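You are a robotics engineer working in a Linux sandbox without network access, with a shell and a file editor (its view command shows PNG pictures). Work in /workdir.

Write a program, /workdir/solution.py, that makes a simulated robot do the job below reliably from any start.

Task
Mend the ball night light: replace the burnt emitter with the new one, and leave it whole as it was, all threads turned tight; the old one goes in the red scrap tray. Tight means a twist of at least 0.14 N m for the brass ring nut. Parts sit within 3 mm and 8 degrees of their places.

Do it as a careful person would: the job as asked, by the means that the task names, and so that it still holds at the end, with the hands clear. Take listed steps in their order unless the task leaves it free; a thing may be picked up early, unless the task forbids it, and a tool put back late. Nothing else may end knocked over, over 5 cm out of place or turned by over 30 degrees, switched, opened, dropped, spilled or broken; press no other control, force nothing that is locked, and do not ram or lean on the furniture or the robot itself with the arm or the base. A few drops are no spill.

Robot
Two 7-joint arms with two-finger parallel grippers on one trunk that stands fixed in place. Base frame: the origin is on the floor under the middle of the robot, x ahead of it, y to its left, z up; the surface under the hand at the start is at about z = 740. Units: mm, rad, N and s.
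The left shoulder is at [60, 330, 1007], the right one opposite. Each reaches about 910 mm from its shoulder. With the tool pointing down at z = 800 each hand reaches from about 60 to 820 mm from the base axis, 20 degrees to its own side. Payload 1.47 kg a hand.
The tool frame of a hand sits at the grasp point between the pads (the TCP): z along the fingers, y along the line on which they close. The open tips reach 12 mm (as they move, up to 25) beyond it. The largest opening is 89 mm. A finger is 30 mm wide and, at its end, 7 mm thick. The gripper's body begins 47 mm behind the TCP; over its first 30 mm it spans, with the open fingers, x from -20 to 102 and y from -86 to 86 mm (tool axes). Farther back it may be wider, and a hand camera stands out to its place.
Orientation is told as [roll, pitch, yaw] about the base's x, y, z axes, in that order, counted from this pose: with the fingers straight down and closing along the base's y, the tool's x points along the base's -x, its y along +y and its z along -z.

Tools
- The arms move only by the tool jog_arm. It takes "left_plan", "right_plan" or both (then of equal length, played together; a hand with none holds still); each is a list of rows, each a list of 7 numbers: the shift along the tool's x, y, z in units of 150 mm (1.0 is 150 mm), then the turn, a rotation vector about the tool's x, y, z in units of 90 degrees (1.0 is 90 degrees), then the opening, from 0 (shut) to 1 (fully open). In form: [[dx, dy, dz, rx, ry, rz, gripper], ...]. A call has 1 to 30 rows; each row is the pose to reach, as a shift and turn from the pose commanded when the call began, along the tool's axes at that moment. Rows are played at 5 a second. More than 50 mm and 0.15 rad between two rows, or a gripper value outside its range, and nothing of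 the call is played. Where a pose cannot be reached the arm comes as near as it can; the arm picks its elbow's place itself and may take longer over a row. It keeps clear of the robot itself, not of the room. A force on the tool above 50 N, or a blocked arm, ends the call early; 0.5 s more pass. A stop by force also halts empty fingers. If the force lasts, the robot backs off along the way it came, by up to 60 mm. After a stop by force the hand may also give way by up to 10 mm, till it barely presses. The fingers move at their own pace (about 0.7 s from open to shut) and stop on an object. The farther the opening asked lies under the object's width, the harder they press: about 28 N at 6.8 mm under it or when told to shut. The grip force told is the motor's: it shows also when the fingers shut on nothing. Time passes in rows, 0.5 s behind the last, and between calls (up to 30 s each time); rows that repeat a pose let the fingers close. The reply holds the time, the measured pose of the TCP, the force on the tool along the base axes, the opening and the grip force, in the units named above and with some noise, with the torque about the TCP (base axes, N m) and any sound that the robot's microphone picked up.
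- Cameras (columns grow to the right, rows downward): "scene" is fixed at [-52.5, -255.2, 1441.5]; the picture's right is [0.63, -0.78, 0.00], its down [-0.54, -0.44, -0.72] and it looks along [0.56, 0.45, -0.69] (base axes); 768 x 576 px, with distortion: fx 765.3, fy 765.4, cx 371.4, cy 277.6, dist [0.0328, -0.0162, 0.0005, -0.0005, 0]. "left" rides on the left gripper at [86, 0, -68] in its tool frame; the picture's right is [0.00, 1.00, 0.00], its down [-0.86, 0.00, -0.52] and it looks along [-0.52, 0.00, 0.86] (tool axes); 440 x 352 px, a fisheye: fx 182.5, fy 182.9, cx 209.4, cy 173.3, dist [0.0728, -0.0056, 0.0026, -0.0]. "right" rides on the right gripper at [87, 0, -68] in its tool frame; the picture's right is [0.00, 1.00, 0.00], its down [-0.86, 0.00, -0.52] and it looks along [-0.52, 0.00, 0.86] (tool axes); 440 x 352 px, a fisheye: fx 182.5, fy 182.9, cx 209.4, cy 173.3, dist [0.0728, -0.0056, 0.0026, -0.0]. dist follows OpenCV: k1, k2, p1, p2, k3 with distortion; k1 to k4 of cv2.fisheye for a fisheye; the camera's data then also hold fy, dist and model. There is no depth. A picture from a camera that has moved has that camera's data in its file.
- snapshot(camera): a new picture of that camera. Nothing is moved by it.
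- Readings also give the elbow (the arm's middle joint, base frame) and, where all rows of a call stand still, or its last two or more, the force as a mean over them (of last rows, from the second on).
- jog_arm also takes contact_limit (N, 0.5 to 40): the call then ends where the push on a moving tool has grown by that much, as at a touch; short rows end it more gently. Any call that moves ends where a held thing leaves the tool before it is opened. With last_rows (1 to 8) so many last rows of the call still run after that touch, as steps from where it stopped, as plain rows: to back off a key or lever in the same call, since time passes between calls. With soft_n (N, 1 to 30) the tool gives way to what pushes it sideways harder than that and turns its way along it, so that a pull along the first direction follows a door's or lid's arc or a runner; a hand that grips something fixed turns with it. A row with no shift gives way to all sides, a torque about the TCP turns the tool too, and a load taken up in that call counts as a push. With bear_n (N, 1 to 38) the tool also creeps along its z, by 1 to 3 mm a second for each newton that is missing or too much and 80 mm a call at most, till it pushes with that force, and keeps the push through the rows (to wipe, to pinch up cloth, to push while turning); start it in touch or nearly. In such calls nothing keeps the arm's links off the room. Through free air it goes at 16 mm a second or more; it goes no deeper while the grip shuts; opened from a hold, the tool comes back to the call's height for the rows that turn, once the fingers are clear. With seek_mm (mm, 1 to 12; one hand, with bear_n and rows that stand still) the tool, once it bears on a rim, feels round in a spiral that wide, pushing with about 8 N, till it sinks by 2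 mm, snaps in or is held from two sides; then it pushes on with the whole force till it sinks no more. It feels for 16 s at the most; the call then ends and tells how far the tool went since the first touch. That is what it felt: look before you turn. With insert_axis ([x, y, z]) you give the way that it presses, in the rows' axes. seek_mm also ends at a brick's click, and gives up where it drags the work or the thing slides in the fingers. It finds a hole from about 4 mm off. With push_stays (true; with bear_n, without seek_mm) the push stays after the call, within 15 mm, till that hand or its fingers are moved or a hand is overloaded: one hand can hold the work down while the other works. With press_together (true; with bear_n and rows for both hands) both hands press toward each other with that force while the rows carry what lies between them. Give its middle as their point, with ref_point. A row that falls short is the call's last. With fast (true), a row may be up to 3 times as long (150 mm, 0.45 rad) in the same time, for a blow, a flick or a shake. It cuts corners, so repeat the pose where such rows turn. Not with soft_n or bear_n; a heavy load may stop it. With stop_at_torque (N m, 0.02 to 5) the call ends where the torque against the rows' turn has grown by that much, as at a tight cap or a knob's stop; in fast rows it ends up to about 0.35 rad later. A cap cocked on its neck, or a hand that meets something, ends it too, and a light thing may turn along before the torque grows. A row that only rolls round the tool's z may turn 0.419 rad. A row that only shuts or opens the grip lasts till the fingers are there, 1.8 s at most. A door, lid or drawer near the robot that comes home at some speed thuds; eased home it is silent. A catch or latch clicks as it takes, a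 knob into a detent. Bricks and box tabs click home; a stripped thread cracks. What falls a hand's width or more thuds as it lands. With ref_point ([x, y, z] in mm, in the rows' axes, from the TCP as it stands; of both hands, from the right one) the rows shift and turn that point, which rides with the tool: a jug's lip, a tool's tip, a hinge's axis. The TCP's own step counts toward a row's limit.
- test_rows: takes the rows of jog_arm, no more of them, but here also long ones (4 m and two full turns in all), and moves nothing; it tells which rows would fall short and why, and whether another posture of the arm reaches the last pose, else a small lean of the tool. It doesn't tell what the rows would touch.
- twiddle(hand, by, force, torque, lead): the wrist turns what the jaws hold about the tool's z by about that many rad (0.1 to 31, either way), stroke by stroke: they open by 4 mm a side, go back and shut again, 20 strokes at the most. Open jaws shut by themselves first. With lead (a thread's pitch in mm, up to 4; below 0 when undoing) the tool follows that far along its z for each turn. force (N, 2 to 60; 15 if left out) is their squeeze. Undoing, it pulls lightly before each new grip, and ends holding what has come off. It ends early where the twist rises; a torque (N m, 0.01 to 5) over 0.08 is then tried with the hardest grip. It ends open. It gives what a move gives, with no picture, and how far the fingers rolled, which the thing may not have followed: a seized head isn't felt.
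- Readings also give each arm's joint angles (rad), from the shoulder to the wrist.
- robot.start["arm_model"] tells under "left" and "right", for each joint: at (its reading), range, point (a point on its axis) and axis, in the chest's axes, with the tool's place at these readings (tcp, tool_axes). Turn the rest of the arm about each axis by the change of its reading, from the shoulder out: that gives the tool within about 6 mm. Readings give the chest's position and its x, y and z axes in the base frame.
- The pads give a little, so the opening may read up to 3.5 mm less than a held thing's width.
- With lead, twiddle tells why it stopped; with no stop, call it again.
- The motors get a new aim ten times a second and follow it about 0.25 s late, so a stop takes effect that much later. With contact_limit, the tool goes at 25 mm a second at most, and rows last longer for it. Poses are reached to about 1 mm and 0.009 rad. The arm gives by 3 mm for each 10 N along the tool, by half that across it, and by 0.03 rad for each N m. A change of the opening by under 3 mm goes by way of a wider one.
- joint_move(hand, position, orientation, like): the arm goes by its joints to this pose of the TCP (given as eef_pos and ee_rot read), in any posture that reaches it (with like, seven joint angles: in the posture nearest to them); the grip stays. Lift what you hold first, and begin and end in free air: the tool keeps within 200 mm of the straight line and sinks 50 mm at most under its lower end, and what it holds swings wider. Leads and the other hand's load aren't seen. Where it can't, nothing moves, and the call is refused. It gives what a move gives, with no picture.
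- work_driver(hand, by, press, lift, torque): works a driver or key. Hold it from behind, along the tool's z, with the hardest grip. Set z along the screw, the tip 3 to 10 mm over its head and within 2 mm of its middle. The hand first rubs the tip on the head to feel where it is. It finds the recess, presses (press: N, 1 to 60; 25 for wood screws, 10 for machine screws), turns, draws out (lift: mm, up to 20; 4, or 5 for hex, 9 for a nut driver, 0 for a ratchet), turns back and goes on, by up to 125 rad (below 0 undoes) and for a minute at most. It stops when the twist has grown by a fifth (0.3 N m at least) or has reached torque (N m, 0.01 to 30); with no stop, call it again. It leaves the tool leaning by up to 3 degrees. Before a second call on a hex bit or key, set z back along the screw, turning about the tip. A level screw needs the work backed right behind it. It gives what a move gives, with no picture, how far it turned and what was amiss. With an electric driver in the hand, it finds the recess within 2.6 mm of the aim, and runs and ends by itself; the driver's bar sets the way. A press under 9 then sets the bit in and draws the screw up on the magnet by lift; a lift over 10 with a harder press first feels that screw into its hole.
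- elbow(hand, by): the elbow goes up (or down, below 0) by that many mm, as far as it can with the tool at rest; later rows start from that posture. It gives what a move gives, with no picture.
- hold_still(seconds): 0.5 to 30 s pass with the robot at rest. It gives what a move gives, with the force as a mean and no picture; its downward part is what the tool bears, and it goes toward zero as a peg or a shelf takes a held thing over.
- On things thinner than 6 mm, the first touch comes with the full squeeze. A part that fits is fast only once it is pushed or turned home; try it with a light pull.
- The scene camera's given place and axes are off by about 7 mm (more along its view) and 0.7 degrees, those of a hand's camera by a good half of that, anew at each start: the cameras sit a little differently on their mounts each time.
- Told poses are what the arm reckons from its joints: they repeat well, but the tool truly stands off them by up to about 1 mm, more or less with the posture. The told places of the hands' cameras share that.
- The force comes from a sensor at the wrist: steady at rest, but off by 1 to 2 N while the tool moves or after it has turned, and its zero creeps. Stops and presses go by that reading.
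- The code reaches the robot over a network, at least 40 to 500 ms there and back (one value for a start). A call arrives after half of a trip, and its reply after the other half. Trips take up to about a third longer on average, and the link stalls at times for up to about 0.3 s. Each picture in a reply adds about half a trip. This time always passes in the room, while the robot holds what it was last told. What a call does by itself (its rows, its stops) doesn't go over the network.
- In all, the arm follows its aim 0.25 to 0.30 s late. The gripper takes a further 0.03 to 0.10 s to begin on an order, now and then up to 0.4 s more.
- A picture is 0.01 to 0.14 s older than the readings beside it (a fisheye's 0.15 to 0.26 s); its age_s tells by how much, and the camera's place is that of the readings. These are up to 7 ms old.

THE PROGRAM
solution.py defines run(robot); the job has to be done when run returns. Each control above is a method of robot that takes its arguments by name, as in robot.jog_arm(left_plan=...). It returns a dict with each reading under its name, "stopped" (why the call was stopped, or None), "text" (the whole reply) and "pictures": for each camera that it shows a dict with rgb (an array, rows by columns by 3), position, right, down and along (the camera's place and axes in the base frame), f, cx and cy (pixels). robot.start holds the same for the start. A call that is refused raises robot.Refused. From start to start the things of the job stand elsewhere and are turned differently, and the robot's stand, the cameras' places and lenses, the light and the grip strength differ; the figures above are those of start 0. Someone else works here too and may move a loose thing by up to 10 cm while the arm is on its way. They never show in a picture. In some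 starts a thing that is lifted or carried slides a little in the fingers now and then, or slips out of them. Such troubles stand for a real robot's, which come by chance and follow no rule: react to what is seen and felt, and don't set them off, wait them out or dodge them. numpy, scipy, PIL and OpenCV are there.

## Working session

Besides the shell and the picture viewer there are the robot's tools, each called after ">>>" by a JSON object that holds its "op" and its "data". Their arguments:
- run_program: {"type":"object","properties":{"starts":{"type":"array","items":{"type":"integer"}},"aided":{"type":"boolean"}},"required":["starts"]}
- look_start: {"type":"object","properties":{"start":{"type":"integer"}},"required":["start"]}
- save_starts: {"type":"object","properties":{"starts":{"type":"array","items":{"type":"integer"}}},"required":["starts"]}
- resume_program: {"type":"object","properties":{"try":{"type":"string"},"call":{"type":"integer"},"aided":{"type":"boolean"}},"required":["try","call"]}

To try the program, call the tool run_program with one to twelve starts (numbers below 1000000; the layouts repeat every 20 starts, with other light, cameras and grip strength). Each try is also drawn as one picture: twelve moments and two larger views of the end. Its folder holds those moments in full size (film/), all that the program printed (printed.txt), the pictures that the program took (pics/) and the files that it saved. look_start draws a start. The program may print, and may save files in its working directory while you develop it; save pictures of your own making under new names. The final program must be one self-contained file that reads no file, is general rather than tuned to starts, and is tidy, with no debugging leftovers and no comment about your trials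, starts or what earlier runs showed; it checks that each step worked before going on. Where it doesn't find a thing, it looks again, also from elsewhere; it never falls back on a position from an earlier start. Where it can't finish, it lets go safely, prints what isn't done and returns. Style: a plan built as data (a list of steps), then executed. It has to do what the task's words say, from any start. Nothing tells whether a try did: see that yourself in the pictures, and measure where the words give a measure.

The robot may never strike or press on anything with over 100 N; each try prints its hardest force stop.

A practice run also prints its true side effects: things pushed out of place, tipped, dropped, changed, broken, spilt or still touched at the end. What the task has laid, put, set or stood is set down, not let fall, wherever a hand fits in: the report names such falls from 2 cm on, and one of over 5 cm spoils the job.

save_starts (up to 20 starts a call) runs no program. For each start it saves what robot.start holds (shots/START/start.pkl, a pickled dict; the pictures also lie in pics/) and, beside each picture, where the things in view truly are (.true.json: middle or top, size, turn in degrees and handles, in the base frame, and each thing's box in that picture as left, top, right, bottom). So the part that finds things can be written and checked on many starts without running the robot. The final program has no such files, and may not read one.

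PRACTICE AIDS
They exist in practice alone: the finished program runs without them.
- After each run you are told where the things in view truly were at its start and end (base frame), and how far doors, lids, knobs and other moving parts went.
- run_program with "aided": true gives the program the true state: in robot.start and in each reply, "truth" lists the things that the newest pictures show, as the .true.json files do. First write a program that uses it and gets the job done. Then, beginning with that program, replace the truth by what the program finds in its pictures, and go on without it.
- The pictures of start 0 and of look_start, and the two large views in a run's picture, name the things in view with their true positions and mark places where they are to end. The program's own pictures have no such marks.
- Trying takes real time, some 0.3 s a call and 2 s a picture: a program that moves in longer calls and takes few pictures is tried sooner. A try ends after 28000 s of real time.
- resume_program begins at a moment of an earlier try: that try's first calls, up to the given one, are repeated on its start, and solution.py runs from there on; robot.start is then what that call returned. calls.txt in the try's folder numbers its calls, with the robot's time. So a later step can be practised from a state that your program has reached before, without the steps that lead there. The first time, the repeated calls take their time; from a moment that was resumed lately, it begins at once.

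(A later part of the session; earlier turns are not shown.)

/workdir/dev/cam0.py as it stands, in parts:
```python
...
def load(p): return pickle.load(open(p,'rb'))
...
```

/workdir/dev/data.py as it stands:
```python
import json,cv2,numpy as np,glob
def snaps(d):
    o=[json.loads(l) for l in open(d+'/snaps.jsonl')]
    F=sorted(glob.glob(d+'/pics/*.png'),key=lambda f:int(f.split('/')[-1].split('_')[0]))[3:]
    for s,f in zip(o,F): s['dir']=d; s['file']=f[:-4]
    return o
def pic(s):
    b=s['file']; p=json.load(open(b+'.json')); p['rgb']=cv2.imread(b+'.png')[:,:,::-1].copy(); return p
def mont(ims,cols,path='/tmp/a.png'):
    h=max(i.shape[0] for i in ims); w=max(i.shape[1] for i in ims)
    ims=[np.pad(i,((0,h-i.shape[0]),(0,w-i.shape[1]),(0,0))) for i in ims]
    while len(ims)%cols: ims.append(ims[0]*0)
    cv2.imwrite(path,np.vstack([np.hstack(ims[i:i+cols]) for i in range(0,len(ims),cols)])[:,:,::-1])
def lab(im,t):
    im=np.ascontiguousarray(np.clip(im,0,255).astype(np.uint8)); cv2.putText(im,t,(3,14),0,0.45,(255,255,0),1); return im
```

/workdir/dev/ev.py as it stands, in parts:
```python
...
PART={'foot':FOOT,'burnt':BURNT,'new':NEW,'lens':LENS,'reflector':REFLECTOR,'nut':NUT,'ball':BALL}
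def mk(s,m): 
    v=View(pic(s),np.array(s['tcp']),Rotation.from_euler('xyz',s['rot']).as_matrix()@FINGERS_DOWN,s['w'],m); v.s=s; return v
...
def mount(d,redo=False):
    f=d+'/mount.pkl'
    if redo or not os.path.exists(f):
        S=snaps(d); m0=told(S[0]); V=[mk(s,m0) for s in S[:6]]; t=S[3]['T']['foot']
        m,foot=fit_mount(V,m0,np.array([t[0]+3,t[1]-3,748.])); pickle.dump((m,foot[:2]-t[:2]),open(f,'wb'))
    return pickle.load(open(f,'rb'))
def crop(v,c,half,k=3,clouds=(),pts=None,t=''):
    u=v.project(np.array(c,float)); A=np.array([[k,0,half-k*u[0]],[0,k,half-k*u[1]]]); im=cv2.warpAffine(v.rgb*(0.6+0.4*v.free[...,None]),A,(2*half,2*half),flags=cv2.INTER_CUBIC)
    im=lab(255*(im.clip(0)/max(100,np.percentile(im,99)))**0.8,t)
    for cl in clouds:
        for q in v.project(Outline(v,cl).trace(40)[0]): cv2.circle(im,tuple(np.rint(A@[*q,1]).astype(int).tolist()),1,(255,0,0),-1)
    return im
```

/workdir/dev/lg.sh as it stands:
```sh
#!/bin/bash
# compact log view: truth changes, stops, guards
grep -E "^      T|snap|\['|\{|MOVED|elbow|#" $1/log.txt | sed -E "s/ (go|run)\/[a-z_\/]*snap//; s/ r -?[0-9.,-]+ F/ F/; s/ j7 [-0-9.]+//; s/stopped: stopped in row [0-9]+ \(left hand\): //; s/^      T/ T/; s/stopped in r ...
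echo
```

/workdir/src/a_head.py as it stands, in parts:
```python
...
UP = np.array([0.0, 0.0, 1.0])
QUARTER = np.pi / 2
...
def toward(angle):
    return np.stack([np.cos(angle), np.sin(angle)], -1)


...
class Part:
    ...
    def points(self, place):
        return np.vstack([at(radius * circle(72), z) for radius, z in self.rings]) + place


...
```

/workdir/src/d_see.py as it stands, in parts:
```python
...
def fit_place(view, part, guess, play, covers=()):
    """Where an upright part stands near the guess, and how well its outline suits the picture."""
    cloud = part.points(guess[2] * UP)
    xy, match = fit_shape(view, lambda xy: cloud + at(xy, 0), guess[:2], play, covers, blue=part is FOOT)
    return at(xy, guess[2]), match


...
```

```bash
cd /workdir && grep -l "left the tool" runs/*/log.txt; for f in $(grep -l "left the tool" runs/018*/log.txt); do grep -B8 -A6 "left the tool" $f | cut -c1-260; done; python - <<'EOF'
import json
for s in (12,10,8,13,14):
    T={}
    import glob
    for f in glob.glob(f'/workdir/shots/{s}/pics/*.true.json'):
        for t in json.load(open(f))['things']:
            if 'centre' in t: T[t['name']]=(t['centre'],t['yaw'],t['tilt'],t['foot_top_z'])
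    print(s,{k.split()[-1]:v for k,v in T.items() if k.split()[-1] in('foot','emitter','tray','board','leaflet')})
EOF
```

```text
runs/018_start28/log.txt
203 snap reflector_over go/over/snap
204 go/pick/move  l t322 545.4,193.8,842.6 r 0,0.002,0.911 F 0.2,-0.1,-0.4 Tz 0.0 w 88.8 g 0.0 j7 -2.3  
205 go/pick/mv/move  l t323.6 508.9,145.6,842.9 r 0.002,0.002,0.911 F 0,0,-0.2 Tz 0.0 w 52.0 g 0.0 j7 -2.2  
206 snap reflector_board_hover go/pick/snap
207 go/pick/mv/move  l t326.3 509.1,146.2,778 r 0.002,0.002,0.911 F 0.2,0.2,-0.1 Tz -0.01 w 52.0 g 0.1 j7 -2.3  
208 go/pick  l t327.9 509.1,146.3,777.8 r 0.002,0.004,0.911 F 0.1,-0.2,-0.2 Tz -0.01 w 32.0 g 24.9 j7 -2.3  
209 snap reflector_board_grip go/pick/snap
210 go/lift/move  l t330.2 508.8,146.1,787.7 r 0.002,0.004,0.911 F -0.1,0.1,-0.5 Tz 0.0 w 32.0 g 24.6 j7 -2.3  
211 go/lift/move  l t333 509,146.3,846.4 r 0,0.002,0.911 F -0.2,-0.1,-0.2 Tz -0.01 w 23.6 g 0.1 j7 -2.2  ['stopped in row 5 (left hand): the held thing left the tool; the commanded pose is now the measured one']
Traceback (most recent call last):
  File "solution.py", line 235, in run
    try: go(S)
         ~~^^^
  File "solution.py", line 303, in go
    pick(p, False); lift(p); put(p, xy(FOOT), BOARD + p.seat + (3 if p is NUT else 0))
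                    ~~~~^^^
  File "solution.py", line 271, in lift
    L.move(L.aim + 10 * UP, step=3); L.move(at(L.aim, top() + 8 + p.hold), step=15, rest=1); snap(KEY[p] + '_lift')
                                     ~~~~~~^^^^^^^^^^^^^^^^^^^^^^^^^^^^^^^^^^^^^^^^^^^^^^^^
  File "solution.py", line 169, in move
    raise Trouble(f"the {self.name} arm was stopped: {stopped}")
<run_path>.Trouble: the left arm was stopped: stopped in row 5 (left hand): the held thing left the tool; the commanded pose is now the measured one

212 snap  
      T reflector 509 146 767 -73 0 748
213 snap  
12 {'foot': ([708.0, 32.0, 770.0], -128.0, 0, [748.0, 792.0]), 'emitter': ([582.0, -75.0, 751.0], 117.0, 37, [738.0, 764.0]), 'tray': ([700.0, -171.0, 759.0], 89.0, 0, [748.0, 770.0]), 'board': ([718.0, 39.0, 748.0], -92.0, 0, [740.0, 756.0])}
10 {'foot': ([436.0, 117.0, 770.0], -149.0, 0, [748.0, 792.0]), 'emitter': ([322.0, -148.0, 747.0], -23.0, 0, [740.0, 755.0]), 'tray': ([422.0, -137.0, 759.0], 24.0, 0, [748.0, 770.0]), 'board': ([466.0, 88.0, 748.0], -90.0, 0, [740.0, 756.0]), 'leaflet': ([764.0, -35.0, 873.0], -86.0, 0, [740.0, 1005.0])}
8 {'foot': ([501.0, 27.0, 770.0], -113.0, 0, [748.0, 792.0]), 'emitter': ([281.0, -39.0, 747.0], 59.0, 0, [740.0, 755.0]), 'tray': ([401.0, -133.0, 759.0], -35.0, 0, [748.0, 770.0]), 'board': ([447.0, 79.0, 748.0], -92.0, 0, [740.0, 756.0])}
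13 {'foot': ([442.0, 135.0, 770.0], -72.0, 0, [748.0, 792.0]), 'emitter': ([298.0, 64.0, 747.0], 176.0, 0, [740.0, 755.0]), 'tray': ([408.0, -99.0, 759.0], -179.0, 0, [748.0, 770.0]), 'board': ([473.0, 123.0, 748.0], -90.0, 0, [740.0, 756.0]), 'leaflet': ([743.0, 87.0, 873.0], -100.0, 0, [740.0, 1005.0])}
14 {'foot': ([371.0, 16.0, 770.0], -112.0, 0, [748.0, 792.0]), 'emitter': ([243.0, -191.0, 747.0], 16.0, 0, [740.0, 755.0]), 'tray': ([521.0, -29.0, 759.0], -46.0, 0, [748.0, 770.0]), 'board': ([412.0, 8.0, 748.0], -90.0, 0, [740.0, 756.0]), 'leaflet': ([723.0, -46.0, 873.0], -87.0, 0, [740.0, 1005.0])}
```

```bash
cd /workdir && cat > dev/t8.py <<'EOF'
from ev import *
from collections import defaultdict
R=defaultdict(list); ims=[]
for d in sorted(glob.glob('runs/018*')):
    m,off=mount(d); S=snaps(d); back=''
    for s in S:
        tag=s['tag']; n=tag.split('_')[0]; T=s['T']
        if tag[:4]=='post': back='B'
        if n in PART and tag.endswith(('_grip','_lift','_carry')):
            P=PART[n]; v=mk(s,m); g=v.tcp-P.hold*UP; p,q=fit_place(v,P,g,5); a=s['rot'][2]; e=p-g
            t=np.r_[T[n][:2]+off,T[n][5]]-g
            R[back+tag].append([e[:2]@toward(a),e[:2]@toward(a+QUARTER),q,t[:2]@toward(a),t[2],T[n][4],int(d[-2:])])
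            if tag.endswith('carry') and back and d[-2:] in ('21','28','30','34'): ims.append(crop(v,p+P.height/2*UP,120,2,[P.points(p)],t=f'{tag} {q:.2f}'))
for k,r in R.items():
    if k[0]=='B': r=np.array(r,float); print(k,'\n  x',r[:,0],'\n  q',r[:,2]); 
    if k[0]=='B' and k.endswith('carry'): print('  tz',r[:,4],'\n  tilt',r[:,5])
mont(ims,5)
EOF
python dev/t8.py
```

```text
Bnew_board_grip 
  x [ 0.59 -1.06  0.16  0.47  0.18  0.6  -5.55  0.19  0.92  1.15  0.14] 
  q [0.97 0.97 0.97 1.   1.   0.95 0.73 0.97 0.97 0.92 1.  ]
Bnew_lift 
  x [-0.56 -1.44 -0.27 -0.6  -0.54  0.19 -5.37 -0.11  0.09  0.04 -0.49] 
  q [0.82 0.81 0.68 0.97 0.47 0.87 0.   0.92 0.82 0.45 0.86]
Bnew_carry 
  x [-0.08 -1.41 -0.19 -0.16 -0.23  0.26  6.57  0.01  0.56  0.72 -0.1 ] 
  q [0.87 0.95 0.97 0.97 0.85 0.85 0.31 0.92 0.97 0.95 0.97]
  tz [  0.1  -0.3   0.4   1.   -0.5   0.8 -60.    0.8   0.9   1.    1. ] 
  tilt [1. 0. 1. 0. 0. 3. 0. 0. 1. 0. 0.]
Blens_board_grip 
  x [ 2.48  1.04  1.59  2.98  3.41  1.83 -2.94  1.33  3.15] 
  q [0.37 0.57 0.64 0.61 0.56 0.61 0.   0.46 0.56]
Blens_lift 
  x [2.73 1.15 2.07 2.61 3.16 1.86 7.73 1.5  3.59] 
  q [0.08 1.   0.82 0.88 1.   0.94 0.38 0.37 0.94]
Blens_carry 
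  x [2.25 0.87 1.64 2.3  3.16 1.61 5.84 0.92 3.44] 
  q [0.89 0.6  0.82 0.52 0.76 0.74 0.38 0.86 0.18]
  tz [  0.9   1.4   2.1   2.1   2.9   1.9 -60.1   2.1   2.7] 
  tilt [1. 0. 0. 0. 0. 1. 0. 2. 3.]
Breflector_board_grip 
  x [0.98 2.6  2.42 1.26 2.85 1.71 0.86 1.4  2.35] 
  q [0.96 0.97 1.   0.9  0.89 1.   1.   1.   1.  ]
Breflector_lift 
  x [0.9  2.8  2.49 1.41 1.77 1.06 0.73 2.48] 
  q [0.75 1.   1.   0.93 1.   0.96 0.79 0.75]
Breflector_carry 
  x [ 0.96  2.98  2.78  1.73  1.86  1.05  1.91 -1.25] 
  q [0.28 0.71 0.68 0.62 0.79 0.62 0.83 0.32]
  tz [ 0.1  0.3  0.3 -0.1 -0.8  0.  -0.1 -1.9] 
  tilt [0. 0. 0. 0. 0. 0. 0. 0.]
Bnut_board_grip 
  x [ 0.4  -1.33 -0.78  0.48  0.09 -1.01 -0.56 -0.42] 
  q [0.09 0.21 0.22 0.1  0.   0.29 0.07 0.16]
Bnut_lift 
  x [ 0.4  -1.39 -0.96  0.38 -0.03 -1.03 -0.67 -0.47] 
  q [0.56 0.4  0.37 0.45 0.33 0.33 0.46 0.4 ]
Bnut_carry 
  x [ 0.41 -1.48 -0.88  0.21 -0.26 -1.06 -0.56 -0.52] 
  q [0.23 0.4  0.39 0.4  0.2  0.16 0.46 0.3 ]
  tz [-0.4 -0.6 -0.4 -0.2 -0.3  0.2  0.6 -1. ] 
  tilt [0. 0. 0. 0. 0. 0. 0. 0.]
Bball_board_grip 
  x [ 1.85  2.12  2.59  0.82  1.4  -5.84  1.56  3.36] 
  q [0.97 0.61 0.66 0.74 0.59 0.46 1.   0.08]
Bball_lift 
  x [ 2.96  2.72  3.34  1.53  2.19 -5.22  2.21  4.24] 
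  q [1.   0.92 0.68 1.   1.   0.03 1.   0.19]
Bball_carry 
  x [ 2.89  2.62  3.19  1.37  2.04 -5.67  2.09  4.12] 
  q [0.61 0.53 0.61 0.79 0.61 0.32 0.97 0.08]
  tz [ 1.7  2.4  2.7  1.   1.6 -8.4  0.9  4.5] 
  tilt [ 1.  1.  1.  1.  1. 19.  2.  0.]
```

```bash
cd /workdir && for s in 21 23 25 26 27 28 29 30 31 33 34 36; do echo "== $s"; dev/lg.sh runs/018_start$s | grep -E "^[0-9]+ [a-z_0-9]+:" | python -c "
import sys,re
for l in sys.stdin:
    k,r=l.split(':',1)
    for e in r.split(';'):
        w=e.split()
        if len(w)==7 and int(w[5])>=3: print('  ',k,e)
"; done; grep -A14 "ball_over" runs/018_start31/log.txt | cut -c1-200; grep -A14 "lens_over" runs/018_start34/log.txt | cut -c1-200
```

```text
== 21
== 23
   174 new_touch  new 392 108 800 37 7 791
   176 new_bear  new 392 108 794 37 6 785
   198 lens_rel  lens 392 108 802 -48 5 795
   198 lens_rel  new 392 108 794 37 5 785
   228 nut_board_grip  new 392 108 794 37 5 786
   264 do  new 392 108 794 37 4 786
== 25
== 26
== 27
   144 post0  burnt 382 -97 763 -115 66 749
== 28
== 29
   166 new_board_grip  new 502 88 756 21 3 748
   169 new_lift  new 502 88 809 21 3 801
   171 new_carry  new 374 99 809 -10 3 801
   173 new_low  new 374 99 807 -10 3 799
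   175 new_touch  new 374 99 800 -10 3 792
   177 new_bear  new 374 99 794 -10 3 786
== 30
   284 ball_board_grip  ball 428 -4 768 -155 18 743
   284 ball_board_grip  burnt 414 -55 767 -162 56 752
   284 ball_board_grip  tray 419 -65 783 14 56 748
   287 ball_lift  ball 427 -5 846 -155 18 821
   289 ball_carry  ball 436 114 846 -143 19 821
   291 ball_low  ball 436 114 842 -142 18 817
   293 ball_touch  ball 436 113 842 -142 18 817
   295 ball_bear  ball 437 113 842 -142 18 816
   297 ball_rel  ball 446 108 840 -138 47 808
   299 ball_left  ball 607 23 760 -86 142 728
   301 end  ball 608 24 760 -84 142 729
== 31
   25 ball_carry  ball 362 138 851 -97 5 828
   27 ball_low  ball 362 139 781 -97 5 759
== 33
   175 new_touch  new 442 136 800 -163 4 792
== 34
   27 ball_low  ball 372 -103 781 -120 6 758
   188 lens_board_grip  lens 414 127 755 -91 3 748
   191 lens_lift  lens 414 127 817 -91 3 811
   193 lens_carry  lens 371 15 817 -106 3 811
   195 lens_low  lens 372 15 816 -106 3 810
== 36
   177 new_bear  new 533 97 793 -56 3 785
   179 new_rel  new 533 97 794 -56 3 786
182 snap lens_over go/over/snap
183 go/pick/move  l t295.1 455.7,169.2,833.1 r 0.002,0,0.778 F 0.4,0,0.2 Tz -0.01 w 88.9 g 0.1 j7 -2.0  
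184 go/pick/mv/move  l t296.7 412.6,127,834 r 0,0,0.782 F 0.3,-0.3,0 Tz -0.01 w 42.1 g 0.0 j7 -1.8  
185 snap lens_board_hover go/pick/snap
186 go/pick/mv/move  l t299.4 412.9,127.3,773.7 r 0.002,0,0.782 F 0.2,0,0.1 Tz 0.0 w 42.1 g 0.1 j7 -1.9  
187 go/pick  l t301.3 412.8,127.3,773.8 r 0,0,0.782 F 0.2,-0.1,0.1 Tz 0.0 w 22.0 g 22.5 j7 -1.9  
188 snap lens_board_grip go/pick/snap
      T lens 414 127 755 -91 3 748
189 go/lift/move  l t303.6 412.8,127.3,783.9 r 0,0.002,0.782 F 0.3,0.1,0 Tz 0.0 w 22.0 g 21.8 j7 -1.9  
190 go/lift/move  l t305.6 413.2,127.1,836 r 0,0,0.782 F 0.4,-0.1,0.2 Tz -0.01 w 22.0 g 22.3 j7 -1.8  
191 snap lens_lift go/lift/snap
      T lens 414 127 817 -91 3 811
192 go/put/mv/move  l t308.1 370.2,15.4,835.8 r -0.002,-0.001,0.506 F 0.7,-0.1,0.1 Tz -0.02 w 22.0 g 22.2 j7 -1.9  
193 snap lens_carry go/put/snap
      T lens 371 15 817 -106 3 811
```

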